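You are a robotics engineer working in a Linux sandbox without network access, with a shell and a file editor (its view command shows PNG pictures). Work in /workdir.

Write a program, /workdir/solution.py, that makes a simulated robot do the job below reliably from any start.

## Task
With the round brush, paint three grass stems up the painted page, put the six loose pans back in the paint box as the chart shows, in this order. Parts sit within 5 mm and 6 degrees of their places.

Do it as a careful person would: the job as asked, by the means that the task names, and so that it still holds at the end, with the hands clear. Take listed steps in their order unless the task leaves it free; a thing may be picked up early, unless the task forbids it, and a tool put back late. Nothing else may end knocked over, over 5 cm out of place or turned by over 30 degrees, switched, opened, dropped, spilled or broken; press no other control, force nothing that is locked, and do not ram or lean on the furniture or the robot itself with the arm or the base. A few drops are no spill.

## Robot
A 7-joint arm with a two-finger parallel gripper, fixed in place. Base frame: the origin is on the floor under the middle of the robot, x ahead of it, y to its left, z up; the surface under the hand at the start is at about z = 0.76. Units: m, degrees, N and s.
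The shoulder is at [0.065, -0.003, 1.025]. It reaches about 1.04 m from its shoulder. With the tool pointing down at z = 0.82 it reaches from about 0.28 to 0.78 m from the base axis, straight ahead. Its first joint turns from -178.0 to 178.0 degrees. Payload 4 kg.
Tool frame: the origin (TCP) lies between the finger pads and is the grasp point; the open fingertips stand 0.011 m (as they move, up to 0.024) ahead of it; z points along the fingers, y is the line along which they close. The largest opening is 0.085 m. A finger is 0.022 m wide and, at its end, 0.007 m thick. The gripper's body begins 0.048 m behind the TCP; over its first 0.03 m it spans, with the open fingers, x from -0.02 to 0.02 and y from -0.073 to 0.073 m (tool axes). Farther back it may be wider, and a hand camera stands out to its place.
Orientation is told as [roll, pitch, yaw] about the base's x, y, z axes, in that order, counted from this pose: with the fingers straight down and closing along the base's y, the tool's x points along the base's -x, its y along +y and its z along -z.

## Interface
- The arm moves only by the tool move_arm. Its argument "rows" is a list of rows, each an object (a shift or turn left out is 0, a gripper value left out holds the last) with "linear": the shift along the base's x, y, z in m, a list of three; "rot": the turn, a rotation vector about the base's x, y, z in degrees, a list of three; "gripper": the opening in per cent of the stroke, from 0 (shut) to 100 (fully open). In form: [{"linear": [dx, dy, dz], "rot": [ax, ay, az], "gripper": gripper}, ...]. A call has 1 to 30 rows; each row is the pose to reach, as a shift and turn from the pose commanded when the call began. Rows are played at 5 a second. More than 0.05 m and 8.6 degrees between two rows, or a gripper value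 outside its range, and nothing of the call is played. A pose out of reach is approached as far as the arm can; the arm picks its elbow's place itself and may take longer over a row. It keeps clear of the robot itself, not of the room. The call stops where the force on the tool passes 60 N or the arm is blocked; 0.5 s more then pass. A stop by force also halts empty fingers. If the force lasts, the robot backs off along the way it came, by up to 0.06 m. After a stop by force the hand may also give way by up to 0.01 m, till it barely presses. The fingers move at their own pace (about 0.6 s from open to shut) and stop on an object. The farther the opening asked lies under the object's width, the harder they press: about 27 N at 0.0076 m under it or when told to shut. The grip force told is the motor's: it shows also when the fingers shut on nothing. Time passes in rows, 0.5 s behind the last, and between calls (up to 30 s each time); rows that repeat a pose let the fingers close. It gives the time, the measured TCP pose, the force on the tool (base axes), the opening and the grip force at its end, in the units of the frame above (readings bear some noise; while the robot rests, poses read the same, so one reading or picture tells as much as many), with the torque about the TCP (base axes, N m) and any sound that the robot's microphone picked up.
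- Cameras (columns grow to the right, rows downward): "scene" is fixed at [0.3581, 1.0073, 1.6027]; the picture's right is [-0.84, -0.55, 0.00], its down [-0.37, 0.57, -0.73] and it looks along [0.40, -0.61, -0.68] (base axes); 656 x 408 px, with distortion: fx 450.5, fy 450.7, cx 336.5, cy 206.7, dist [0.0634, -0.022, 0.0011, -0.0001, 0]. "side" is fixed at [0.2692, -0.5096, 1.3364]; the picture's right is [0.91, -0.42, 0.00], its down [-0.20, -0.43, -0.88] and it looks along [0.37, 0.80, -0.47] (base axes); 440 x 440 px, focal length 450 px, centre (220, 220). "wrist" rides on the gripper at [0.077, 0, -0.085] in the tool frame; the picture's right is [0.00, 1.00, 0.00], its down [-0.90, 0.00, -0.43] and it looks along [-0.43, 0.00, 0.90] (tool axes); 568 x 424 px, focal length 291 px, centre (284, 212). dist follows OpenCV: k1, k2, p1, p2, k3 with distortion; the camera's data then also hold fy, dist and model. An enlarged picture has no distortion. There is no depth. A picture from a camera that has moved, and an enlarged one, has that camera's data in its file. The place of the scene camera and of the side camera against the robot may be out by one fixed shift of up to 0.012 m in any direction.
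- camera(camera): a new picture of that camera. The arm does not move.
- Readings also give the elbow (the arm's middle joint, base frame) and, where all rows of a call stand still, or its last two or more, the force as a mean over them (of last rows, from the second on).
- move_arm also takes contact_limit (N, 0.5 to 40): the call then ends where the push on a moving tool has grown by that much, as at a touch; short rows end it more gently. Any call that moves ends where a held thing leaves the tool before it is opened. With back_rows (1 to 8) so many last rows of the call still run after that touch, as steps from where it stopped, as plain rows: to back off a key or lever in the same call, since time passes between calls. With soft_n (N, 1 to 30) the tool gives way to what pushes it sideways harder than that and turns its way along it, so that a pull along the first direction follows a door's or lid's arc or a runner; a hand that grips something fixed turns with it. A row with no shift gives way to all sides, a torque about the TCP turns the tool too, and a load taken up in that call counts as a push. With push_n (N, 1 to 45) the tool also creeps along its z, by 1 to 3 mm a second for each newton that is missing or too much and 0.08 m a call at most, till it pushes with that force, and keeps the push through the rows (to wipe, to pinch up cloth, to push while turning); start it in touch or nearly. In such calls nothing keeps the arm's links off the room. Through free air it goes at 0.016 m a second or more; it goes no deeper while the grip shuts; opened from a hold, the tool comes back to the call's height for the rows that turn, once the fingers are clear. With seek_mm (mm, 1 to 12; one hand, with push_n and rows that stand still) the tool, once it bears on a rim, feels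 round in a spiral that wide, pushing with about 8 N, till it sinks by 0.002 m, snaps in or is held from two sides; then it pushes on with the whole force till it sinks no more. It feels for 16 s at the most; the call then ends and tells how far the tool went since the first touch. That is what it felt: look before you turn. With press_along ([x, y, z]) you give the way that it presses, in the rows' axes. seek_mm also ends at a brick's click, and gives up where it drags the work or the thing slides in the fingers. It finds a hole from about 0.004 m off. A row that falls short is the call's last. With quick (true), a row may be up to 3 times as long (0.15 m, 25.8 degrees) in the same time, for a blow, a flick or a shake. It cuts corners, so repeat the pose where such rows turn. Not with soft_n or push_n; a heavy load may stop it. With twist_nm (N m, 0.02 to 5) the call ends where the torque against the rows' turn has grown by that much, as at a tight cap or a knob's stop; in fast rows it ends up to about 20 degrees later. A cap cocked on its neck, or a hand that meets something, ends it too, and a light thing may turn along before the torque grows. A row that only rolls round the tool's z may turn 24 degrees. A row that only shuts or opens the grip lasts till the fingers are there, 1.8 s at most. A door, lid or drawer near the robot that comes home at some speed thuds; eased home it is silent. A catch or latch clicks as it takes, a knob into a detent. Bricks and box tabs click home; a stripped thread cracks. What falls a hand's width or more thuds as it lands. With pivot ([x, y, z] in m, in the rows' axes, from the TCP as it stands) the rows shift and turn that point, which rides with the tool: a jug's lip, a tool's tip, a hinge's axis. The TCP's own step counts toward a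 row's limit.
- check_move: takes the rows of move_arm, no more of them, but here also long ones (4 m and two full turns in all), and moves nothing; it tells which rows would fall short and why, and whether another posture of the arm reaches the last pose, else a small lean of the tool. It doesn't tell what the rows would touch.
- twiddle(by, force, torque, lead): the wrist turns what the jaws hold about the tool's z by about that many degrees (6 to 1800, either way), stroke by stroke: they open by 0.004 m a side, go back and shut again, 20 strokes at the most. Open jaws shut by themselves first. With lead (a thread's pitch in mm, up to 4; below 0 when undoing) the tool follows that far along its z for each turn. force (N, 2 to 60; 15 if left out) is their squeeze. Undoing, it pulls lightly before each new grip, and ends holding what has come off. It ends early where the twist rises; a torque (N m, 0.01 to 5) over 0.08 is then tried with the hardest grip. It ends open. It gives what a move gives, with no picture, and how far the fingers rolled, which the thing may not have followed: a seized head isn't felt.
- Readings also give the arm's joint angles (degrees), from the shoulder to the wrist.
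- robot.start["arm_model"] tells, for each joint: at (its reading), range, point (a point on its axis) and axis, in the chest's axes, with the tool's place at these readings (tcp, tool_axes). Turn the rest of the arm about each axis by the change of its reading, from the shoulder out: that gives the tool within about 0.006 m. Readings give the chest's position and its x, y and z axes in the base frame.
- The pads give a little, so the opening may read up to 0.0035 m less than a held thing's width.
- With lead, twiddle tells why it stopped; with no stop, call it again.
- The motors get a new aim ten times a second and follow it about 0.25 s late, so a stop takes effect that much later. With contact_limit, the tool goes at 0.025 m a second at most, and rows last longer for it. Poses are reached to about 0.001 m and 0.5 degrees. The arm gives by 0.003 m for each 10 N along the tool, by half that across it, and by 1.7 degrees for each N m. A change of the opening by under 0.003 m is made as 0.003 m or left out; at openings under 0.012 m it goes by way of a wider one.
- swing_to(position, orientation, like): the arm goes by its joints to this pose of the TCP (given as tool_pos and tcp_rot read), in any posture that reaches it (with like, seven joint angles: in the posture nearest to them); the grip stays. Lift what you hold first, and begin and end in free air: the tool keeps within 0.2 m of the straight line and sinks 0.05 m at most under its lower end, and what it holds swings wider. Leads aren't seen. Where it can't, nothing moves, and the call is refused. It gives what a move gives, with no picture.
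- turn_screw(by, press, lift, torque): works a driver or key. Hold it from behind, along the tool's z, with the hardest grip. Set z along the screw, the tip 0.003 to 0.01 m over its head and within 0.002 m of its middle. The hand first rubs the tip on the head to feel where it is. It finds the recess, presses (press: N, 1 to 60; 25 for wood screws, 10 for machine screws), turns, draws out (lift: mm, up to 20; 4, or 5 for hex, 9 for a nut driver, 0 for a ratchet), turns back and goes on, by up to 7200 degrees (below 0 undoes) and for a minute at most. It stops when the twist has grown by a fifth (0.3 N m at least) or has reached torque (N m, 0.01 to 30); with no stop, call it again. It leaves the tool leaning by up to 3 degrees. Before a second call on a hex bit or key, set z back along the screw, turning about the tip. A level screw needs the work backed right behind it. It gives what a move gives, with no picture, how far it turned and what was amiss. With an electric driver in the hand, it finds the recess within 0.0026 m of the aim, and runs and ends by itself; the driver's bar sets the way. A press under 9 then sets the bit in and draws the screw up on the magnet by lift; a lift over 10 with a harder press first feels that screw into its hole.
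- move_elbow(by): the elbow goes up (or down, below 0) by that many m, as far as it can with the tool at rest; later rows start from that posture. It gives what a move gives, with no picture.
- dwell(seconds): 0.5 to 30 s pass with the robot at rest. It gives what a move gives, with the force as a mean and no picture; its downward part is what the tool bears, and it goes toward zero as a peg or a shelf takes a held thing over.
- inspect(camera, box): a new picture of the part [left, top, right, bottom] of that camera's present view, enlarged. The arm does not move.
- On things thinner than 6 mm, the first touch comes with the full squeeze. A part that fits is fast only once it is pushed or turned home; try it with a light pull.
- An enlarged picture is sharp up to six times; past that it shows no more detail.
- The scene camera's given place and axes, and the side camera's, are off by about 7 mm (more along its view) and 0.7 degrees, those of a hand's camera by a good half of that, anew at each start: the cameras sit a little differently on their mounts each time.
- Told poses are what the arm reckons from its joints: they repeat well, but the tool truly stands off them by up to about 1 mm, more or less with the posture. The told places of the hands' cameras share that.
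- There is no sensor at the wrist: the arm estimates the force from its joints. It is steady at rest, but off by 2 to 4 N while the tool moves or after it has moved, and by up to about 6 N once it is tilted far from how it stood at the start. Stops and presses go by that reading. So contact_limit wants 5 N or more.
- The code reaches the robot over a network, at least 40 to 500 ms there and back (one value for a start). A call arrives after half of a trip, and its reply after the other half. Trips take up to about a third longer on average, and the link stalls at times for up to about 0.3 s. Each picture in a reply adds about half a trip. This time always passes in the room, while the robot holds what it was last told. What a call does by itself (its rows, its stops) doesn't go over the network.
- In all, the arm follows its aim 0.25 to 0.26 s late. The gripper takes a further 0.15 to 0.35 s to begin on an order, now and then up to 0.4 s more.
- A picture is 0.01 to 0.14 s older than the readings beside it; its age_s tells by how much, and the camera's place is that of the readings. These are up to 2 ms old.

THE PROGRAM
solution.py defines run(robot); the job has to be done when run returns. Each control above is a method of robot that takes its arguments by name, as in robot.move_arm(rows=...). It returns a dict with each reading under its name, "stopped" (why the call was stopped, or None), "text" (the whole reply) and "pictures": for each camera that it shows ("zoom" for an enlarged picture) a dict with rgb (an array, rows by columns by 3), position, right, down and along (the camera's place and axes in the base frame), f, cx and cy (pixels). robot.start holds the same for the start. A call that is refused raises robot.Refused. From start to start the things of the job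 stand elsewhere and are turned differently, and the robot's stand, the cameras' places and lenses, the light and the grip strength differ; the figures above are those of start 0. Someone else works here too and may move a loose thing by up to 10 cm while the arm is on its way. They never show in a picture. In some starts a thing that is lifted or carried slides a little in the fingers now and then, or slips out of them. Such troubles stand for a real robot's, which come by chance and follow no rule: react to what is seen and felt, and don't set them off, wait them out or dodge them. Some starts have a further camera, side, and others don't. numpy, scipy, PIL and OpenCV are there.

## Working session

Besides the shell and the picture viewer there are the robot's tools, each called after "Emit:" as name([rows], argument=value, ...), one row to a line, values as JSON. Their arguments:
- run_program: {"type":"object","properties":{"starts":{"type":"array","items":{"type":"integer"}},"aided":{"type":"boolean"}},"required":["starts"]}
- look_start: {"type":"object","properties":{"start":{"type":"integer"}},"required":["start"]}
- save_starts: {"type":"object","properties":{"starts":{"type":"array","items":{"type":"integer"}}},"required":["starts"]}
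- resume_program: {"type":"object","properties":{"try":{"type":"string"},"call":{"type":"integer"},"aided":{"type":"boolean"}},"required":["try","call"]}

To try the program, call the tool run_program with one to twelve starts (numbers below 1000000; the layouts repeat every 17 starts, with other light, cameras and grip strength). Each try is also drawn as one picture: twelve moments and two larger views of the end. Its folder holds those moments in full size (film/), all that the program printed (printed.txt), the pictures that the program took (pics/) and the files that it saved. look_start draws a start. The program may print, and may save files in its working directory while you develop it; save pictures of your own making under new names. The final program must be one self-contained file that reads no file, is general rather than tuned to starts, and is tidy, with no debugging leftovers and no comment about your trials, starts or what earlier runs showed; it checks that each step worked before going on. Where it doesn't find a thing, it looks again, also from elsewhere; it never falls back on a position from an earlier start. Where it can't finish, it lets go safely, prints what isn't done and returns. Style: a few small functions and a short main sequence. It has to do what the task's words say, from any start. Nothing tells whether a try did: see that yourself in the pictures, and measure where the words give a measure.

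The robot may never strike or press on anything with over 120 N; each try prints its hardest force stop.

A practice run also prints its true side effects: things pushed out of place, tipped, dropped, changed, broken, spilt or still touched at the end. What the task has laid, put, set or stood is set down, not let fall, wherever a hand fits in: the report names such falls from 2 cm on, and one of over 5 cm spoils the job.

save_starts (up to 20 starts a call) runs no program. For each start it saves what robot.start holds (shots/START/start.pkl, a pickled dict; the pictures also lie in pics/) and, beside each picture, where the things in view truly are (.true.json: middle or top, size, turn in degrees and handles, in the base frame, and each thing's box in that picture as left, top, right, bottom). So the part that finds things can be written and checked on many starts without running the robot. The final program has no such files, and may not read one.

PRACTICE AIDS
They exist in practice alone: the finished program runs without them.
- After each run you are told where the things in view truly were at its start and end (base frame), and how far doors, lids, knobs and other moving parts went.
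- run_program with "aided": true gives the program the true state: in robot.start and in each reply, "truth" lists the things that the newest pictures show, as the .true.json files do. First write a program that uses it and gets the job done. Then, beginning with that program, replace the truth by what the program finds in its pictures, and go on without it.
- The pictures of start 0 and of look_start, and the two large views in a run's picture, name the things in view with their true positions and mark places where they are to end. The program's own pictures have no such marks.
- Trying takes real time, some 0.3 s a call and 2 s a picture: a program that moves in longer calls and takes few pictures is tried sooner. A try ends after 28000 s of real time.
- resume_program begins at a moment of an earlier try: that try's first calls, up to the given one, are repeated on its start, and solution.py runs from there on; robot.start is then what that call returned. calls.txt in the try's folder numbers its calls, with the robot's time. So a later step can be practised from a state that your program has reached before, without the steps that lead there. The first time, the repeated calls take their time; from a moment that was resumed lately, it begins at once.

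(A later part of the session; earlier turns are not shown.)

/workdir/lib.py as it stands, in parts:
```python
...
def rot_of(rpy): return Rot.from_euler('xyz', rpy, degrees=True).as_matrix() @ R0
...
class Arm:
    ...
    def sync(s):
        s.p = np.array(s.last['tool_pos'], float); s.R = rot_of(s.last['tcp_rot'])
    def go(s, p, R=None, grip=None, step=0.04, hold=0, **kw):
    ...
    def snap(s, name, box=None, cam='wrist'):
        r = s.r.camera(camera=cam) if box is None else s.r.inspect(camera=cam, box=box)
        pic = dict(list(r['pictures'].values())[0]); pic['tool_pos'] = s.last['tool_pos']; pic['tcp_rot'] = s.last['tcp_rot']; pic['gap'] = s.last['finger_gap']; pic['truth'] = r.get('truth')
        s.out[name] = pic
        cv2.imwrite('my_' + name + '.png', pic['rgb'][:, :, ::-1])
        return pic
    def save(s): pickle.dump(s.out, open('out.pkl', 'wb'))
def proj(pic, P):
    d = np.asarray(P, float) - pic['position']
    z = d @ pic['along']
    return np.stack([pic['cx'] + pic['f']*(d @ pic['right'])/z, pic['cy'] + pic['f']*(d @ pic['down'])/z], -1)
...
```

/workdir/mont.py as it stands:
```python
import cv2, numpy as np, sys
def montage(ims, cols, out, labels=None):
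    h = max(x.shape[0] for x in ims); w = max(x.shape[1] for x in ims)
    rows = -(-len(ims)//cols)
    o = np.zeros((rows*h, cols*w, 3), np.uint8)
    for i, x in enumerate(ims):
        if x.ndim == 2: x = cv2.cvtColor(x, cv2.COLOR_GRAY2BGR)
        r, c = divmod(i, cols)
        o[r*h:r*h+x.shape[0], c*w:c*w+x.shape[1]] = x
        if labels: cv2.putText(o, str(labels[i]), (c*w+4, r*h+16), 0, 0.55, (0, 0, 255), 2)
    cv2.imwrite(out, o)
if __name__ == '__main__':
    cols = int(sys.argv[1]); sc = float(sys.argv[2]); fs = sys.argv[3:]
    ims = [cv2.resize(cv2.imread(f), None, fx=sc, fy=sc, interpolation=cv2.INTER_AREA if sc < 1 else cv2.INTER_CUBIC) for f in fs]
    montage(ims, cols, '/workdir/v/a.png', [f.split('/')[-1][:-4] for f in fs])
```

```bash
cd /workdir; cut -c1-230 runs/010_start0/printed.txt | head -60; R=runs/010_start0; python mont.py 3 0.9 $R/my_box.png $R/my_pans.png $R/my_pans2.png $R/my_olive_over.png $R/my_olive_overz.png $R/my_olive_held.png $R/my_olive_hover.png $R/my_olive_in.png $R/my_olive_done.png $R/my_orange_hover.png $R/my_orange_in.png $R/my_end.png
```

```text
go [0.6863 0.183  0.8804] [  0.  25. 175.] -> [0.6869, 0.1829, 0.8802] [-0.3, 24.9, 174.7] F [2.3, -3.6, 0.5] gap 0.0852 0.0 q [20.7, 41.1, -0.7, 84.1, 20.1, 33.8, -41.1] t 10.4
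go [0.5163 0.183  0.9804] [  0.  25. 175.] -> [0.5161, 0.1828, 0.9808] [-0.3, 25.1, 174.7] F [-0.3, -2.8, 1.4] gap 0.0852 0.1 q [31.5, 15.6, 1.3, 106.9, 22.2, 38.7, -50.7] t 12.7
go [0.5331 0.1507 0.9804] [   0.   25. -120.] -> [0.5337, 0.1507, 0.981] [-0.2, 25.1, -120.3] F [0.9, -3.6, -0.4] gap 0.0852 0.0 q [-31.6, 29.1, -53.7, 100.0, 7.9, 43.6, 40.3] t 15.4
go [0.566  0.2249 0.8342] [   0.   20. -107.] -> [0.5659, 0.2253, 0.8342] [-0.2, 19.6, -107.3] F [1.9, -5.0, 0.1] gap 0.056 0.0 q [-9.5, 47.4, -40.6, 94.0, 21.4, 36.3, 38.8] t 17.7
{'name': 'olive green paint pan', 'centre': [0.566, 0.225, 0.765], 'size': [0.044, 0.027, 0.01], 'yaw': -17.0, 'tilt': 0, 'foot_top_z': [0.76, 0.77]}
go [0.566  0.2249 0.7902] [   0.   20. -107.] -> [0.5663, 0.225, 0.7904] [-0.2, 19.7, -107.3] F [-0.1, -4.3, -0.3] gap 0.056 0.0 q [-7.9, 51.2, -37.5, 95.5, 23.5, 30.7, 38.3] t 19.5
go [0.566  0.2249 0.7902] [   0.   20. -107.] -> [0.5661, 0.2249, 0.7904] [-0.2, 19.7, -107.3] F [0.1, -4.2, 0.3] gap 0.0436 22.2 q [-7.9, 51.2, -37.5, 95.6, 23.5, 30.6, 38.3] t 21.4
go [0.566  0.2249 0.8162] [   0.   20. -107.] -> [0.5658, 0.2252, 0.8164] [-0.2, 19.7, -107.3] F [0.4, -3.0, -1.1] gap 0.0436 21.7 q [-8.8, 48.8, -39.3, 94.8, 22.1, 33.9, 38.7] t 22.6
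{'name': 'olive green paint pan', 'centre': [0.566, 0.225, 0.791], 'size': [0.044, 0.027, 0.01], 'yaw': -17.0, 'tilt': 0, 'foot_top_z': [0.786, 0.797]}
go [0.6706 0.2027 0.8162] [  0.  20. 175.] -> [0.6706, 0.2035, 0.8165] [-0.2, 20.0, 174.7] F [-0.5, -3.9, -0.2] gap 0.0436 22.3 q [26.8, 47.1, 7.3, 83.4, 7.0, 32.1, -33.2] t 25.5
{'name': 'olive green paint pan', 'centre': [0.671, 0.203, 0.792], 'size': [0.044, 0.027, 0.01], 'yaw': -95.0, 'tilt': 0, 'foot_top_z': [0.787, 0.797]}
go [0.7026 0.2057 0.8092] [  0.  20. 175.] -> [0.7035, 0.2052, 0.8093] [-0.2, 20.0, 174.8] F [-0.6, -2.0, -0.7] gap 0.0436 22.4 q [24.9, 51.1, 6.4, 75.9, 6.4, 35.4, -31.5] t 27.0
{'name': 'olive green paint pan', 'centre': [0.704, 0.205, 0.784], 'size': [0.044, 0.027, 0.01], 'yaw': -95.0, 'tilt': 0, 'foot_top_z': [0.779, 0.789]}
touch
go [0.7026 0.2057 0.7979] [  0.  20. 175.] -> [0.7036, 0.2057, 0.8038] [-0.2, 20.0, 174.9] F [0.2, -2.5, 2.9] gap 0.0436 22.4 q [25.0, 51.6, 6.5, 76.1, 6.4, 34.6, -31.6] t 30.1
{'name': 'olive green paint pan', 'centre': [0.704, 0.205, 0.779], 'size': [0.044, 0.027, 0.01], 'yaw': -95.0, 'tilt': 0, 'foot_top_z': [0.773, 0.784]}
go [0.7026 0.2057 0.8038] [  0.  20. 175.] -> [0.7034, 0.2056, 0.8036] [-0.2, 20.0, 174.9] F [0.3, -2.6, 2.0] gap 0.0496 0.0 q [25.0, 51.6, 6.5, 76.2, 6.4, 34.6, -31.6] t 32.0
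go [0.7026 0.2057 0.8288] [  0.  20. 175.] -> [0.7031, 0.2052, 0.8288] [-0.2, 20.0, 174.9] F [1.4, -3.8, -2.0] gap 0.0496 0.1 q [24.9, 49.4, 6.3, 75.3, 6.4, 37.5, -31.1] t 33.3
{'name': 'olive green paint pan', 'centre': [0.703, 0.205, 0.773], 'size': [0.044, 0.027, 0.01], 'yaw': -95.0, 'tilt': 24, 'foot_top_z': [0.763, 0.784]}
go [ 0.545  -0.0171  0.8342] [  0.  20. -87.] -> [0.5452, -0.0173, 0.8341] [-0.3, 20.0, -87.5] F [0.1, -2.2, 1.3] gap 0.0568 0.1 q [-42.2, 52.9, -50.6, 90.7, 22.5, 54.8, 83.5] t 37.1
{'name': 'lemon yellow paint pan', 'centre': [0.545, -0.017, 0.765], 'size': [0.044, 0.027, 0.01], 'yaw': 3.0, 'tilt': 0, 'foot_top_z': [0.76, 0.77]}
go [ 0.545  -0.0171  0.7902] [  0.  20. -87.] -> [0.5452, -0.0172, 0.7895] [-0.4, 20.1, -87.5] F [-0.2, -2.4, 1.5] gap 0.0564 0.0 q [-41.0, 56.8, -47.8, 92.2, 24.8, 49.7, 83.4] t 39.1
go [ 0.545  -0.0171  0.7902] [  0.  20. -87.] -> [0.5452, -0.0174, 0.7898] [-0.4, 20.0, -87.5] F [-0.2, -3.2, 2.0] gap 0.0436 24.5 q [-41.0, 56.7, -47.8, 92.2, 24.8, 49.7, 83.4] t 40.9
go [ 0.545  -0.0171  0.8162] [  0.  20. -87.] -> [0.5452, -0.0175, 0.8159] [-0.4, 20.0, -87.5] F [1.9, -3.0, -2.2] gap 0.0436 24.1 q [-41.7, 54.4, -49.3, 91.4, 23.3, 52.7, 83.6] t 42.1
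{'name': 'lemon yellow paint pan', 'centre': [0.545, -0.017, 0.791], 'size': [0.044, 0.027, 0.01], 'yaw': 3.0, 'tilt': 0, 'foot_top_z': [0.786, 0.797]}
go [0.6432 0.2053 0.8162] [  0.  20. 175.] -> [0.6431, 0.2051, 0.8154] [-0.2, 19.9, 174.6] F [1.0, -4.0, 1.2] gap 0.0436 24.0 q [31.9, 45.1, 13.3, 89.2, 0.3, 28.9, -29.5] t 45.7
{'name': 'lemon yellow paint pan', 'centre': [0.644, 0.205, 0.791], 'size': [0.044, 0.027, 0.01], 'yaw': -95.0, 'tilt': 0, 'foot_top_z': [0.786, 0.797]}
go [0.6752 0.2083 0.8092] [  0.  20. 175.] -> [0.6754, 0.2078, 0.8082] [-0.3, 19.9, 174.7] F [-1.8, -3.1, -1.3] gap 0.0436 24.4 q [29.6, 48.7, 12.2, 82.3, -0.2, 31.8, -28.1] t 47.2
{'name': 'lemon yellow paint pan', 'centre': [0.676, 0.207, 0.784], 'size': [0.044, 0.027, 0.01], 'yaw': -95.0, 'tilt': 0, 'foot_top_z': [0.779, 0.789]}
touch
go [0.6752 0.2083 0.7979] [  0.  20. 175.] -> [0.6759, 0.208, 0.8027] [-0.3, 19.9, 174.7] F [1.6, -2.0, 2.1] gap 0.0436 24.3 q [29.6, 49.3, 12.1, 82.4, -0.2, 31.2, -28.1] t 50.1
{'name': 'lemon yellow paint pan', 'centre': [0.677, 0.207, 0.778], 'size': [0.044, 0.027, 0.01], 'yaw': -95.0, 'tilt': 0, 'foot_top_z': [0.773, 0.784]}
go [0.6752 0.2083 0.8027] [  0.  20. 175.] -> [0.6759, 0.2079, 0.8027] [-0.3, 19.9, 174.7] F [1.8, -2.0, 1.9] gap 0.0496 0.0 q [29.6, 49.3, 12.2, 82.4, -0.2, 31.2, -28.1] t 51.8
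go [0.6752 0.2083 0.8277] [  0.  20. 175.] -> [0.6753, 0.208, 0.8275] [-0.3, 19.9, 174.7] F [1.8, -3.3, -0.6] gap 0.0496 0.1 q [29.7, 47.0, 12.3, 81.7, 0.0, 34.1, -27.9] t 53.1
{'name': 'lemon yellow paint pan', 'centre': [0.676, 0.207, 0.773], 'size': [0.044, 0.027, 0.01], 'yaw': -95.0, 'tilt': 22, 'foot_top_z': [0.763, 0.783]}
go [0.547  0.3579 0.8342] [   0.   20. -114.] -> [0.5471, 0.3576, 0.8343] [-0.3, 20.1, -114.3] F [0.0, -4.0, -1.1] gap 0.0564 0.1 q [15.5, 45.2, -24.7, 89.4, 11.0, 31.8, 26.2] t 56.0
{'name': 'sky blue paint pan', 'centre': [0.547, 0.358, 0.765], 'size': [0.044, 0.027, 0.01], 'yaw': -24.0, 'tilt': 0, 'foot_top_z': [0.76, 0.77]}
go [0.547  0.3579 0.7902] [   0.   20. -114.] -> [0.5474, 0.3581, 0.7899] [-0.2, 20.1, -114.3] F [0.6, -2.5, 1.7] gap 0.0564 0.0 q [16.6, 49.3, -23.0, 90.9, 12.2, 26.2, 26.0] t 57.7
go [0.547  0.3579 0.7902] [   0.   20. -114.] -> [0.5474, 0.358, 0.7898] [-0.2, 20.0, -114.3] F [0.7, -2.6, 1.8] gap 0.0436 21.5 q [16.6, 49.3, -23.0, 90.9, 12.2, 26.2, 26.0] t 59.6
go [0.547  0.3579 0.8162] [   0.   20. -114.] -> [0.5473, 0.3577, 0.8162] [-0.2, 20.0, -114.3] F [0.8, -2.4, -3.0] gap 0.0436 21.6 q [16.0, 46.8, -24.0, 90.1, 11.5, 29.5, 26.1] t 60.8
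{'name': 'sky blue paint pan', 'centre': [0.548, 0.357, 0.792], 'size': [0.044, 0.027, 0.01], 'yaw': -24.0, 'tilt': 0, 'foot_top_z': [0.786, 0.797]}
go [0.7479 0.149  0.8162] [  0.  20. 175.] -> [0.7482, 0.1493, 0.8155] [0.1, 20.0, 174.9] F [1.9, -2.5, 0.4] gap 0.0436 21.3 q [19.6, 53.6, 9.1, 68.9, -0.6, 39.0, -20.1] t 63.7
{'name': 'sky blue paint pan', 'centre': [0.748, 0.148, 0.791], 'size': [0.044, 0.027, 0.01], 'yaw': -96.0, 'tilt': 0, 'foot_top_z': [0.786, 0.796]}
go [0.7799 0.152  0.8092] [  0.  20. 175.] -> [0.78, 0.1514, 0.8091] [-0.1, 19.9, 174.8] F [0.8, -1.6, -1.4] gap 0.0436 21.1 q [18.3, 58.1, 8.7, 59.9, -1.1, 43.4, -19.4] t 65.2
{'name': 'sky blue paint pan', 'centre': [0.78, 0.151, 0.784], 'size': [0.044, 0.027, 0.01], 'yaw': -95.0, 'tilt': 0, 'foot_top_z': [0.779, 0.79]}
touch
go [0.7799 0.152  0.7979] [  0.  20. 175.] -> [0.7802, 0.1518, 0.8031] [-0.1, 20.0, 174.8] F [1.0, -0.7, 1.7] gap 0.0436 21.6 q [18.3, 58.6, 8.7, 60.1, -1.1, 42.8, -19.5] t 68.0
{'name': 'sky blue paint pan', 'centre': [0.781, 0.151, 0.779], 'size': [0.044, 0.027, 0.01], 'yaw': -95.0, 'tilt': 0, 'foot_top_z': [0.774, 0.784]}
go [0.7799 0.152  0.8031] [  0.  20. 175.] -> [0.7802, 0.1518, 0.8028] [-0.1, 20.0, 174.8] F [1.5, -1.0, 0.9] gap 0.0496 0.1 q [18.3, 58.6, 8.7, 60.1, -1.1, 42.7, -19.5] t 69.8
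go [0.7799 0.152  0.8281] [  0.  20. 175.] -> [0.7796, 0.1519, 0.8284] [-0.1, 20.0, 174.8] F [-0.8, -2.4, 0.6] gap 0.0496 0.1 q [18.3, 56.7, 8.7, 59.2, -1.0, 45.5, -19.3] t 71.0
{'name': 'sky blue paint pan', 'centre': [0.779, 0.151, 0.773], 'size': [0.044, 0.027, 0.01], 'yaw': -95.0, 'tilt': 23, 'foot_top_z': [0.763, 0.783]}
go [0.581  0.1349 0.8342] [  0.  20. -94.] -> [0.5811, 0.1345, 0.8344] [0.1, 20.0, -94.5] F [-0.4, -1.7, 0.1] gap 0.0568 0.0 q [-18.8, 48.6, -38.2, 89.6, 11.5, 44.7, 70.0] t 74.5
{'name': 'mint green paint pan', 'centre': [0.581, 0.135, 0.765], 'size': [0.044, 0.027, 0.01], 'yaw': -4.0, 'tilt': 0, 'foot_top_z': [0.76, 0.77]}
go [0.581  0.1349 0.7902] [  0.  20. -94.] -> [0.5811, 0.1355, 0.7897] [0.0, 20.0, -94.0] F [1.5, -3.2, 0.2] gap 0.0564 0.2 q [-17.8, 52.9, -36.4, 90.8, 13.3, 39.7, 70.6] t 76.3
go [0.581  0.1349 0.7902] [  0.  20. -94.] -> [0.5813, 0.1349, 0.79] [0.0, 20.0, -94.1] F [0.8, -3.4, -0.3] gap 0.0436 21.8 q [-17.8, 52.8, -36.4, 90.7, 13.3, 39.8, 70.6] t 78.2
go [0.581  0.1349 0.8162] [  0.  20. -94.] -> [0.5813, 0.1346, 0.8167] [0.0, 20.0, -94.1] F [-0.2, -2.9, -1.2] gap 0.0436 21.4 q [-18.5, 50.4, -37.6, 89.9, 12.3, 42.9, 70.5] t 79.5
{'name': 'mint green paint pan', 'centre': [0.581, 0.135, 0.792], 'size': [0.044, 0.027, 0.01], 'yaw': -4.0, 'tilt': 0, 'foot_top_z': [0.787, 0.797]}
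go [0.7209 0.152  0.8162] [  0.  20. 175.] -> [0.7215, 0.1517, 0.8164] [-0.2, 20.1, 174.7] F [-1.5, -2.3, 0.9] gap 0.0436 21.2 q [22.6, 50.6, 12.6, 76.1, -4.6, 35.0, -18.2] t 82.9
{'name': 'mint green paint pan', 'centre': [0.722, 0.151, 0.792], 'size': [0.044, 0.027, 0.01], 'yaw': -95.0, 'tilt': 0, 'foot_top_z': [0.786, 0.797]}
go [0.7529 0.155  0.8092] [  0.  20. 175.] -> [0.753, 0.1551, 0.8094] [-0.2, 20.0, 174.6] F [0.8, -3.7, 0.8] gap 0.0436 22.0 q [21.3, 54.9, 12.3, 67.6, -4.9, 39.2, -17.9] t 84.4
```

View /workdir/v/a.png

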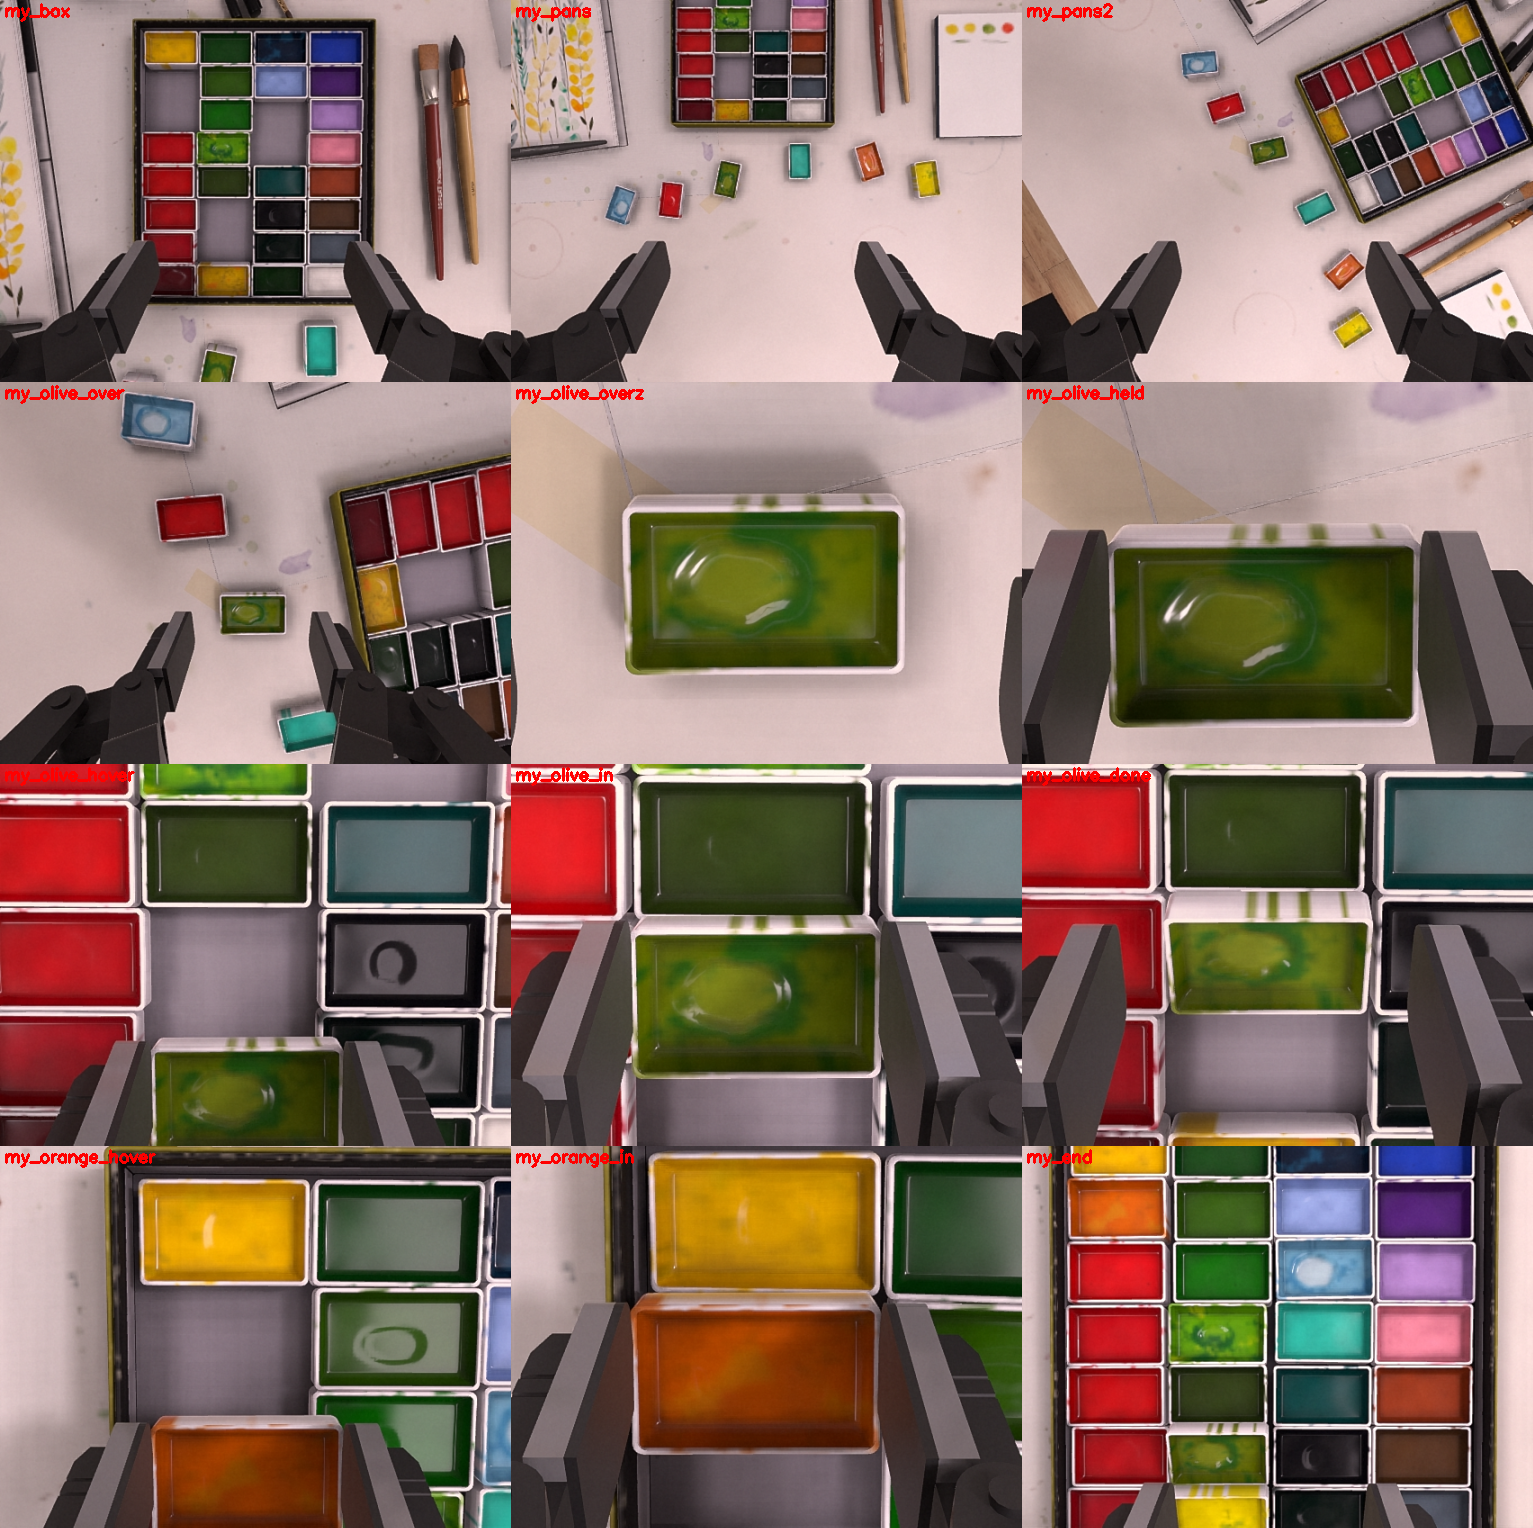

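```bash
cd /workdir; python - <<'EOF'
import pickle, json, numpy as np
for s in range(17):
    S = pickle.load(open(f'shots/{s}/start.pkl','rb'))
    w = S['pictures']['wrist']
    import glob
    T = {}
    for f in glob.glob(f'shots/{s}/pics/*.true.json'):
        for t in json.load(open(f))['things']: T[t['name']] = t
    print(s, S['tool_pos'], S['tcp_rot'], list(S['pictures']), w['rgb'].shape, w['f'], w.get('dist'), np.round(S['pictures']['scene']['position'],2), T['round brush']['centre'], T['round brush']['yaw'], T['painted page']['centre'], {t['centre'][2] for n,t in T.items() if 'pan' in n})
print({k:v for k,v in w.items() if k!='rgb'})
print({k:v for k,v in S['pictures']['scene'].items() if k!='rgb'})
EOF
cat > ex10.py <<'EOF'
def truth(r, name):
    return [t for t in r['truth'] if t['name'] == name][0]
def run(robot):
    a = Arm(robot); CAM = np.array([0.077, 0, -0.085])
    def look(c, h, yaw, t=25):
        R = rot_of([0, t, yaw]); a.go(np.array([c[0], c[1], 0.77+h]) - R @ CAM, R)
    B = truth(robot.start, 'round brush'); PG = truth(robot.start, 'painted page')
    a.last = robot.swing_to(position=[0.6, 0.2, 1.12], orientation=[0, 25, 180], like=[18, 20, 0, 70, 0, 65, -18]); a.sync()
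    a.R = rot_of(a.last['tcp_rot'])
    look([0.70, 0.22], 0.48, -180); w = a.snap('survey'); print([(t['name'], t['centre']) for t in w['truth']])
    a.snap('scene', None, 'scene')
    box = [t for t in w['truth'] if t['name'] == 'paint box']
    bx = np.array(box[0]['centre']) if box else np.array(pickle.loads(BOX)[tuple(B['centre'])])
    look([0.65, 0.30], 0.35, -180, 80); a.snap('chart')
    look(bx[:2] + [0.14, -0.10], 0.33, -185, 35); a.snap('jar')
    look(bx[:2] + [-0.03, 0.05], 0.22, -185); a.snap('box1')
    look(bx[:2] + [-0.03, -0.06], 0.22, -185); a.snap('box2')
    look(bx[:2] + [-0.0, -0.03], 0.22, -95); a.snap('box3')
    look(bx[:2] + [-0.22, 0.0], 0.36, -185); a.snap('pans')
    look(np.array(PG['centre'][:2]) + [-0.07, -0.02], 0.33, -180, 30); a.snap('page')
    a.snap('scene2', None, 'scene')
    a.save()
EOF
python - <<'EOF'
import json, glob
for s in (0,1,5):
    for f in glob.glob(f'/workdir/shots/{s}/pics/*.true.json'):
        print(s, f[-20:], [(t['name'], t['centre']) for t in json.load(open(f))['things'] if 'pan' not in t['name']])
EOF
```

```text
0 [0.2618, 0.3782, 1.0117] [0.0, 0.0, 0.1] ['scene', 'wrist', 'side'] (424, 568, 3) 291.4 None [0.36 1.01 1.6 ] [0.621, 0.456, 0.775] 92.0 [0.759, 0.466, 0.769] {0.765}
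1 [0.4602, 0.0096, 1.0212] [0.0, -0.1, 0.0] ['scene', 'wrist', 'side'] (424, 568, 3) 291.4 None [0.25 1.32 1.69] [0.586, 0.405, 0.775] 88.0 [0.724, 0.405, 0.769] {0.765, 0.768}
2 [0.4569, 0.1896, 1.0266] [0.0, 0.0, -0.1] ['scene', 'wrist', 'side'] (424, 568, 3) 291.4 None [0.28 1.09 1.53] [0.521, 0.507, 0.775] 85.0 [0.659, 0.5, 0.769] {0.765, 0.768}
3 [0.2848, 0.3613, 1.0686] [0.0, 0.0, 0.0] ['scene', 'wrist', 'side'] (424, 568, 3) 291.4 None [ 0.45 -0.29  1.73] [0.584, 0.388, 0.775] 90.0 [0.722, 0.393, 0.769] {0.765}
4 [0.419, 0.1066, 1.079] [0.0, 0.0, 0.0] ['scene', 'wrist', 'side'] (424, 568, 3) 291.4 None [0.22 1.07 1.41] [0.577, 0.461, 0.775] 88.0 [0.715, 0.461, 0.769] {0.765, 0.768}
5 [0.4572, -0.0491, 1.0651] [0.0, 0.0, -0.1] ['scene', 'wrist', 'side'] (424, 568, 3) 291.4 None [0.6  1.4  1.81] [0.635, 0.494, 0.775] 90.0 [0.773, 0.499, 0.769] {0.765, 0.768}
6 [0.3229, 0.3979, 1.0076] [0.1, 0.0, -0.2] ['scene', 'wrist', 'side'] (424, 568, 3) 291.4 None [0.65 1.03 1.54] [0.581, 0.344, 0.775] 89.0 [0.719, 0.347, 0.769] {0.765, 0.768}
7 [0.3211, 0.2774, 1.0985] [0.0, 0.0, 0.0] ['scene', 'wrist', 'side'] (424, 568, 3) 291.4 None [ 0.2  -0.28  1.52] [0.635, 0.457, 0.775] 88.0 [0.773, 0.458, 0.769] {0.765}
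8 [0.4545, -0.075, 1.0909] [0.0, -0.1, 0.0] ['scene', 'wrist', 'side'] (424, 568, 3) 291.4 None [-0.1   1.07  1.74] [0.519, 0.4, 0.775] 93.0 [0.657, 0.412, 0.769] {0.765, 0.768}
9 [0.2144, 0.4237, 1.0047] [0.0, 0.0, 0.2] ['scene', 'wrist', 'side'] (424, 568, 3) 291.4 None [ 0.46 -0.28  1.72] [0.516, 0.447, 0.775] 87.0 [0.655, 0.445, 0.769] {0.765, 0.768}
10 [0.3579, 0.2892, 1.0574] [0.0, 0.0, 0.0] ['scene', 'wrist', 'side'] (424, 568, 3) 291.4 None [ 0.38 -0.23  1.76] [0.63, 0.353, 0.775] 87.0 [0.768, 0.35, 0.769] {0.765, 0.768}
11 [0.5436, -0.0001, 1.0085] [0.0, 0.0, 0.0] ['scene', 'wrist', 'side'] (424, 568, 3) 291.4 None [0.62 1.21 1.48] [0.615, 0.497, 0.775] 92.0 [0.753, 0.507, 0.769] {0.765, 0.768}
12 [0.1879, 0.3253, 1.0947] [0.0, -0.1, 0.2] ['scene', 'wrist', 'side'] (424, 568, 3) 291.4 None [0.23 1.06 1.5 ] [0.514, 0.425, 0.775] 90.0 [0.652, 0.431, 0.769] {0.765}
13 [0.4052, 0.2188, 1.1009] [0.1, -0.1, 0.0] ['scene', 'wrist', 'side'] (424, 568, 3) 291.4 None [0.17 0.74 1.7 ] [0.51, 0.37, 0.775] 90.0 [0.648, 0.376, 0.769] {0.765, 0.768}
14 [0.5048, 0.0222, 1.0363] [0.0, 0.0, 0.0] ['scene', 'wrist', 'side'] (424, 568, 3) 291.4 None [0.39 0.96 1.73] [0.566, 0.549, 0.775] 88.0 [0.705, 0.549, 0.769] {0.765, 0.768}
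15 [0.459, 0.0268, 1.0436] [0.0, 0.0, -0.1] ['scene', 'wrist', 'side'] (424, 568, 3) 291.4 None [0.59 1.24 1.46] [0.532, 0.516, 0.775] 88.0 [0.671, 0.516, 0.769] {0.765, 0.768}
16 [0.2138, 0.4071, 1.0455] [0.0, 0.0, -0.1] ['scene', 'wrist', 'side'] (424, 568, 3) 291.4 None [ 0.21 -0.28  1.63] [0.633, 0.436, 0.775] 89.0 [0.771, 0.438, 0.769] {0.765}
{'position': array([0.1362, 0.4064, 1.1289]), 'right': array([-1.e-03,  1.e+00,  3.e-04]), 'down': array([9.021e-01, 8.000e-04, 4.315e-01]), 'along': array([ 4.315e-01,  7.000e-04, -9.021e-01]), 'f': 291.4, 'cx': 284.0, 'cy': 212.0, 'age_s': 0.038}
{'position': array([ 0.2086, -0.2782,  1.6331]), 'right': array([ 0.8024, -0.5968,  0.    ]), 'down': array([-0.4144, -0.5572, -0.7195]), 'along': array([ 0.4294,  0.5774, -0.6944]), 'f': 415.6, 'cx': 336.5, 'cy': 206.7, 'fy': 415.8, 'dist': array([ 0.0634, -0.022 ,  0.0011, -0.0001,  0.    ]), 'model': 'radial', 'age_s': 0.076}
0 /000_wrist.true.json [('round brush', [0.621, 0.456, 0.775]), ('painted page', [0.759, 0.466, 0.769])]
0 s/000_side.true.json [('round brush', [0.621, 0.456, 0.775]), ('painted page', [0.759, 0.466, 0.769])]
0 /000_scene.true.json [('round brush', [0.621, 0.456, 0.775]), ('painted page', [0.759, 0.466, 0.769])]
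1 /000_wrist.true.json [('round brush', [0.586, 0.405, 0.775]), ('painted page', [0.724, 0.405, 0.769])]
1 s/000_side.true.json [('round brush', [0.586, 0.405, 0.775]), ('painted page', [0.724, 0.405, 0.769])]
1 /000_scene.true.json [('round brush', [0.586, 0.405, 0.775]), ('painted page', [0.724, 0.405, 0.769])]
5 /000_wrist.true.json [('round brush', [0.635, 0.494, 0.775]), ('painted page', [0.773, 0.499, 0.769]), ('postcard block', [0.665, -0.045, 0.764]), ('mop brush', [0.738, 0.048, 0.765]), ('flat wash brush', [0.73, 0.075, 0.766]), ('paint rag', [0.67, -0.265, 0.761])]
5 s/000_side.true.json [('round brush', [0.635, 0.494, 0.775]), ('painted page', [0.773, 0.499, 0.769]), ('postcard block', [0.665, -0.045, 0.764]), ('mop brush', [0.738, 0.048, 0.765]), ('flat wash brush', [0.73, 0.075, 0.766]), ('paint rag', [0.67, -0.265, 0.761])]
5 /000_scene.true.json [('round brush', [0.635, 0.494, 0.775]), ('painted page', [0.773, 0.499, 0.769]), ('postcard block', [0.665, -0.045, 0.764]), ('mop brush', [0.738, 0.048, 0.765]), ('flat wash brush', [0.73, 0.075, 0.766]), ('paint rag', [0.67, -0.265, 0.761])]
```

```bash
cd /workdir; cat > ex10.py <<'EOF'
def truth(r, name):
    return [t for t in r['truth'] if t['name'] == name][0]
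def run(robot):
    a = Arm(robot); CAM = np.array([0.077, 0, -0.085])
    def look(c, h, yaw, t=25):
        R = rot_of([0, t, yaw]); a.go(np.array([c[0], c[1], 0.77+h]) - R @ CAM, R)
    B = truth(robot.start, 'round brush'); PG = truth(robot.start, 'painted page')
    a.last = robot.swing_to(position=[0.6, 0.2, 1.12], orientation=[0, 25, 180], like=[18, 20, 0, 70, 0, 65, -18]); a.sync()
    look([0.70, 0.22], 0.48, -180); w = a.snap('survey'); print([(t['name'], t['centre']) for t in w['truth']])
    xs, ys = np.meshgrid(np.arange(0.45, 1.0, 0.002), np.arange(-0.15, 0.55, 0.002), indexing='ij')
    m = proj(w, np.stack([xs, ys, 0*xs + 0.773], -1)).astype(np.float32)
    ink = 255 - cv2.remap(w['rgb'].min(2), m[..., 0], m[..., 1], cv2.INTER_LINEAR, borderValue=255).astype(np.float32)
    k = np.unravel_index(cv2.blur(ink, (98, 117)).argmax(), ink.shape); bx = np.array([xs[k], ys[k]]); print('box', bx)
    a.snap('scene', None, 'scene')
    look([0.65, 0.30], 0.35, -180, 80); a.snap('chart')
    look(bx[:2] + [0.12, -0.10], 0.33, -185, 40); a.snap('jar')
    look(bx[:2] + [-0.03, 0.05], 0.22, -185); a.snap('box1')
    look(bx[:2] + [-0.03, -0.06], 0.22, -185); a.snap('box2')
    look(bx[:2] + [-0.0, -0.03], 0.22, -95); a.snap('box3')
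    look(bx[:2] + [-0.22, 0.0], 0.36, -185); a.snap('pans')
    look(np.array(PG['centre'][:2]) + [-0.07, -0.02], 0.33, -180, 30); a.snap('page')
    a.snap('scene2', None, 'scene')
    a.save()
EOF
cat lib.py ex10.py > solution.py
```

```text
(no output)
```

Emit:
run_program(starts=[0,1,3,5,8,10,13,14,16], aided=true)

```text
start 0: the program ran to its end; ended at 33 s after 19 calls; force stops 0; side effects: none; picture: runs/011_start0/film.png
truly, at the start (base frame, m): round brush middle [0.621, 0.456, 0.775], turned 92.0 degrees; painted page middle [0.759, 0.466, 0.769], turned to -0.0 degrees (shut 0.0, open 180.0); orange paint pan middle [0.573, 0.05, 0.765], turned 12.0 degrees; scarlet paint pan middle [0.548, 0.296, 0.765], turned -12.0 degrees; olive green paint pan middle [0.566, 0.225, 0.765], turned -17.0 degrees; lemon yellow paint pan middle [0.545, -0.017, 0.765], turned 3.0 degrees; sky blue paint pan middle [0.547, 0.358, 0.765], turned -24.0 degrees; mint green paint pan middle [0.581, 0.135, 0.765], turned -4.0 degrees
truly, at the end (base frame, m): round brush middle [0.621, 0.456, 0.775], turned 92.0 degrees; painted page middle [0.759, 0.466, 0.769], turned to -0.0 degrees (shut 0.0, open 180.0); orange paint pan middle [0.573, 0.05, 0.765], turned 12.0 degrees; scarlet paint pan middle [0.548, 0.296, 0.765], turned -12.0 degrees; olive green paint pan middle [0.566, 0.225, 0.765], turned -17.0 degrees; lemon yellow paint pan middle [0.545, -0.017, 0.765], turned 3.0 degrees; sky blue paint pan middle [0.547, 0.358, 0.765], turned -24.0 degrees; mint green paint pan middle [0.581, 0.135, 0.765], turned -4.0 degrees; sketchbook middle [0.759, 0.47, 0.769], turned -88.0 degrees; crimson paint pan middle [0.652, 0.255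, 0.768], turned -95.0 degrees; rose madder paint pan middle [0.679, 0.254, 0.768], turned -95.0 degrees; carmine paint pan middle [0.706, 0.249, 0.768], turned -95.0 degrees; vermilion paint pan middle [0.734, 0.249, 0.768], turned -95.0 degrees; red paint pan middle [0.761, 0.246, 0.768], turned -95.0 degrees; ochre yellow paint pan middle [0.648, 0.211, 0.768], turned -95.0 degrees; moss green paint pan middle [0.73, 0.203, 0.768], turned -95.0 degrees
truly, parts that move: painted page turns from 0 (shut) to 180 (open) degrees: -0 at the start, -0 to -0 on the way, -0 at the end
go [0.6661 0.22   1.1404] [   0.   25. -180.] -> [0.6654, 0.22, 1.1414] [-0.1, 25.2, -179.9] F [-0.3, -3.9, 0.5] gap 0.0852 0.0 q [27.5, 29.7, 5.8, 54.6, 6.9, 72.5, -23.6] t 9.9
[('round brush', [0.621, 0.456, 0.775]), ('painted page', [0.759, 0.466, 0.769]), ('orange paint pan', [0.573, 0.05, 0.765]), ('scarlet paint pan', [0.548, 0.296, 0.765]), ('olive green paint pan', [0.566, 0.225, 0.765]), ('lemon yellow paint pan', [0.545, -0.017, 0.765]), ('sky blue paint pan', [0.547, 0.358, 0.765]), ('mint green paint pan', [0.581, 0.135, 0.765]), ('ochre yellow paint pan', [0.648, 0.211, 0.768]), ('rose madder paint pan', [0.679, 0.254, 0.768]), ('crimson paint pan', [0.652, 0.255, 0.768]), ('carmine paint pan', [0.706, 0.249, 0.768]), ('pine green paint pan', [0.671, 0.162, 0.768]), ('forest green paint pan', [0.644, 0.166, 0.768]), ('moss green paint pan', [0.73, 0.203, 0.768]), ('black paint pan', [0.698, 0.16, 0.768])]
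box [0.748 0.182]
go [0.7203 0.3    1.0294] [   0.   80. -180.] -> [0.719, 0.301, 1.032] [-1.4, 80.2, 178.8] F [-0.4, -4.3, 0.4] gap 0.0852 0.1 q [82.9, 73.8, 85.4, 104.1, 21.1, -19.6, -93.5] t 13.1
go [0.8637 0.0824 0.9854] [  0.  40. 175.] -> [0.863, 0.0819, 0.9855] [-0.3, 40.3, 174.7] F [-0.8, -4.3, -0.4] gap 0.0852 0.0 q [2.0, 48.7, -16.8, 58.3, 35.5, 38.6, -35.1] t 17.2
go [0.6843 0.235  0.8804] [  0.  25. 175.] -> [0.6837, 0.2342, 0.8804] [0.0, 25.2, 174.9] F [0.9, -2.0, 1.4] gap 0.0852 0.0 q [19.2, 44.0, -12.9, 79.7, 35.5, 40.3, -56.2] t 20.3
go [0.6843 0.125  0.8804] [  0.  25. 175.] -> [0.6841, 0.1259, 0.8802] [0.0, 25.2, 174.9] F [-1.0, -3.7, 1.0] gap 0.0852 0.0 q [6.9, 39.8, -14.1, 88.7, 34.4, 32.8, -47.2] t 22.5
go [0.745  0.1183 0.8804] [  0.  25. -95.] -> [0.7442, 0.1183, 0.8803] [-0.1, 25.2, -95.2] F [1.3, -2.6, 0.5] gap 0.0852 0.0 q [-16.3, 70.8, -61.9, 41.1, 33.0, 77.7, 68.8] t 26.7
go [0.4943 0.185  1.0204] [  0.  25. 175.] -> [0.4934, 0.1848, 1.0214] [0.0, 25.3, 174.8] F [1.1, -4.6, -0.8] gap 0.0852 0.0 q [18.4, 11.5, -17.4, 104.8, 26.7, 47.3, -55.5] t 30.2
go [0.6648 0.446  0.9879] [   0.   30. -180.] -> [0.6643, 0.4459, 0.988] [-0.2, 30.2, 179.6] F [-0.8, -4.0, -0.7] gap 0.0852 0.1 q [39.8, 50.6, -13.5, 47.4, 35.6, 64.7, -57.4] t 32.7

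start 1: the program ran to its end; ended at 33 s after 19 calls; force stops 0; side effects: none; picture: runs/011_start1/film.png
truly, at the start (base frame, m): round brush middle [0.586, 0.405, 0.775], turned 88.0 degrees; painted page middle [0.724, 0.405, 0.769], turned to -0.0 degrees (shut 0.0, open 180.0); orange paint pan middle [0.513, 0.004, 0.765], turned 15.0 degrees; scarlet paint pan middle [0.508, 0.23, 0.765], turned -4.0 degrees; olive green paint pan middle [0.501, 0.179, 0.765], turned -7.0 degrees; lemon yellow paint pan middle [0.519, -0.045, 0.765], turned -1.0 degrees; sky blue paint pan middle [0.522, 0.322, 0.765], turned 10.0 degrees; mint green paint pan middle [0.514, 0.081, 0.765], turned -14.0 degrees; white paint pan middle [0.59, 0.072, 0.768], turned -95.0 degrees; blue grey paint pan middle [0.617, 0.067, 0.768], turned -95.0 degrees; forest green paint pan middle [0.594, 0.116, 0.768], turned -95.0 degrees; pine green paint pan middle [0.621, 0.112, 0.768], turned -95.0 degrees; raw umber paint pan middle [0.644, 0.065, 0.768], turned -95.0 degrees; ochre yellow paint pan middle [0.598, 0.161, 0.768], turned -95.0 degrees; black paint pan middle [0.648, 0.11, 0.768], turned -95.0 degrees; burnt sienna paint pan middle [0.671, 0.062, 0.768], turned -95.0 degrees
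truly, at the end (base frame, m): round brush middle [0.586, 0.405, 0.775], turned 88.0 degrees; painted page middle [0.724, 0.405, 0.769], turned to -0.0 degrees (shut 0.0, open 180.0); orange paint pan middle [0.513, 0.004, 0.765], turned 15.0 degrees; scarlet paint pan middle [0.508, 0.23, 0.765], turned -4.0 degrees; olive green paint pan middle [0.501, 0.179, 0.765], turned -7.0 degrees; lemon yellow paint pan middle [0.519, -0.045, 0.765], turned -1.0 degrees; sky blue paint pan middle [0.522, 0.322, 0.765], turned 10.0 degrees; mint green paint pan middle [0.514, 0.081, 0.765], turned -14.0 degrees; sketchbook middle [0.724, 0.41, 0.769], turned -92.0 degrees; rose madder paint pan middle [0.629, 0.204, 0.768], turned -95.0 degrees; crimson paint pan middle [0.602, 0.205, 0.768], turned -95.0 degrees; carmine paint pan middle [0.656, 0.199, 0.768], turned -95.0 degrees; vermilion paint pan middle [0.684, 0.199, 0.768], turned -95.0 degrees; red paint pan middle [0.711, 0.196, 0.768], turned -95.0 degrees; ochre yellow paint pan middle [0.598, 0.161, 0.768], turned -95.0 degrees; moss green paint pan middle [0.68, 0.153, 0.768], turned -95.0 degrees
truly, parts that move: painted page turns from 0 (shut) to 180 (open) degrees: -0 at the start, -0 to -0 on the way, -0 at the end
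go [0.6661 0.22   1.1404] [   0.   25. -180.] -> [0.6657, 0.2194, 1.1398] [-0.1, 25.1, 179.9] F [-0.9, 0.2, 0.6] gap 0.0852 0.0 q [27.3, 29.9, 5.5, 54.6, 7.2, 72.6, -23.9] t 10.2
[('round brush', [0.586, 0.405, 0.775]), ('painted page', [0.724, 0.405, 0.769]), ('orange paint pan', [0.513, 0.004, 0.765]), ('scarlet paint pan', [0.508, 0.23, 0.765]), ('olive green paint pan', [0.501, 0.179, 0.765]), ('lemon yellow paint pan', [0.519, -0.045, 0.765]), ('sky blue paint pan', [0.522, 0.322, 0.765]), ('mint green paint pan', [0.514, 0.081, 0.765]), ('carmine paint pan', [0.656, 0.199, 0.768]), ('vermilion paint pan', [0.684, 0.199, 0.768]), ('rose madder paint pan', [0.629, 0.204, 0.768]), ('red paint pan', [0.711, 0.196, 0.768]), ('crimson paint pan', [0.602, 0.205, 0.768]), ('moss green paint pan', [0.68, 0.153, 0.768]), ('lime green paint pan', [0.707, 0.151, 0.768]), ('ochre yellow paint pan', [0.598, 0.161, 0.768])]
box [0.694 0.124]
go [0.7203 0.3    1.0294] [   0.   80. -180.] -> [0.7201, 0.2994, 1.029] [-0.5, 80.1, 179.5] F [1.4, 3.8, -0.5] gap 0.0852 0.1 q [82.7, 73.9, 84.9, 104.0, 19.7, -19.3, -92.1] t 13.9
go [0.8097 0.0244 0.9854] [  0.  40. 175.] -> [0.8085, 0.0251, 0.9849] [-0.1, 40.2, 175.0] F [0.6, 0.6, -0.7] gap 0.0852 0.0 q [-14.3, 44.1, -35.9, 74.5, 56.1, 36.5, -47.1] t 18.5
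go [0.6303 0.177  0.8804] [  0.  25. 175.] -> [0.6301, 0.1765, 0.8808] [-0.2, 25.0, 175.0] F [-1.2, 0.7, -1.1] gap 0.0852 0.0 q [3.1, 39.4, -31.5, 95.4, 54.9, 39.2, -70.6] t 21.5
go [0.6303 0.067  0.8804] [  0.  25. 175.] -> [0.6296, 0.0669, 0.8811] [-0.3, 25.0, 175.0] F [-1.3, 0.7, -2.3] gap 0.0852 0.0 q [-12.4, 36.7, -33.6, 101.8, 54.5, 32.3, -60.1] t 22.9
go [0.691  0.0603 0.8804] [  0.  25. -95.] -> [0.6907, 0.0602, 0.8804] [-0.1, 25.4, -94.9] F [0.7, 0.4, 1.0] gap 0.0852 0.1 q [-30.5, 72.1, -77.3, 58.6, 45.8, 76.4, 62.2] t 26.1
go [0.4403 0.127  1.0204] [  0.  25. 175.] -> [0.4397, 0.1261, 1.021] [-0.3, 25.3, 174.8] F [1.2, -0.2, -0.5] gap 0.0852 0.0 q [-28.0, 3.6, -58.4, 115.6, 25.0, 43.8, -50.3] t 29.4
go [0.6298 0.385  0.9879] [   0.   30. -180.] -> [0.6301, 0.3849, 0.9874] [-0.1, 30.0, 179.8] F [-0.9, 0.2, -0.9] gap 0.0852 0.0 q [23.1, 45.7, -41.9, 67.1, 58.5, 65.3, -72.0] t 32.2

start 3: the program ran to its end; ended at 31 s after 19 calls; force stops 0; side effects: none; picture: runs/011_start3/film.png
truly, at the start (base frame, m): round brush middle [0.584, 0.388, 0.775], turned 90.0 degrees; painted page middle [0.722, 0.393, 0.769], turned to -0.0 degrees (shut 0.0, open 180.0); orange paint pan middle [0.513, 0.024, 0.765], turned -24.0 degrees; scarlet paint pan middle [0.53, 0.227, 0.765], turned -8.0 degrees; olive green paint pan middle [0.506, 0.168, 0.765], turned -1.0 degrees; lemon yellow paint pan middle [0.511, -0.037, 0.765], turned 24.0 degrees; sky blue paint pan middle [0.518, 0.315, 0.765], turned -2.0 degrees; mint green paint pan middle [0.509, 0.116, 0.765], turned -5.0 degrees
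truly, at the end (base frame, m): round brush middle [0.584, 0.388, 0.775], turned 90.0 degrees; painted page middle [0.722, 0.393, 0.769], turned to -0.0 degrees (shut 0.0, open 180.0); orange paint pan middle [0.513, 0.024, 0.765], turned -24.0 degrees; scarlet paint pan middle [0.53, 0.227, 0.765], turned -8.0 degrees; olive green paint pan middle [0.506, 0.168, 0.765], turned -1.0 degrees; lemon yellow paint pan middle [0.511, -0.037, 0.765], turned 24.0 degrees; sky blue paint pan middle [0.518, 0.315, 0.765], turned -2.0 degrees; mint green paint pan middle [0.509, 0.116, 0.765], turned -5.0 degrees; sketchbook middle [0.722, 0.398, 0.769], turned -89.0 degrees; rose madder paint pan middle [0.629, 0.204, 0.768], turned -95.0 degrees; crimson paint pan middle [0.602, 0.205, 0.768], turned -95.0 degrees; carmine paint pan middle [0.656, 0.199, 0.768], turned -95.0 degrees; vermilion paint pan middle [0.684, 0.199, 0.768], turned -95.0 degrees; red paint pan middle [0.711, 0.196, 0.768], turned -95.0 degrees; ochre yellow paint pan middle [0.598, 0.161, 0.768], turned -95.0 degrees; moss green paint pan middle [0.68, 0.153, 0.768], turned -95.0 degrees
truly, parts that move: painted page turns from 0 (shut) to 180 (open) degrees: -0 at the start, -0 to -0 on the way, -0 at the end; sketchbook cover turns from 0 (shut) to 180 (open) degrees: 180 at the start, 180 to 180 on the way, 180 at the end
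go [0.6661 0.22   1.1404] [   0.   25. -180.] -> [0.665, 0.2197, 1.1398] [0.3, 24.8, -179.8] F [-0.3, -2.4, 0.5] gap 0.0851 0.1 q [27.2, 30.1, 4.9, 54.1, 7.7, 73.2, -24.1] t 9.2
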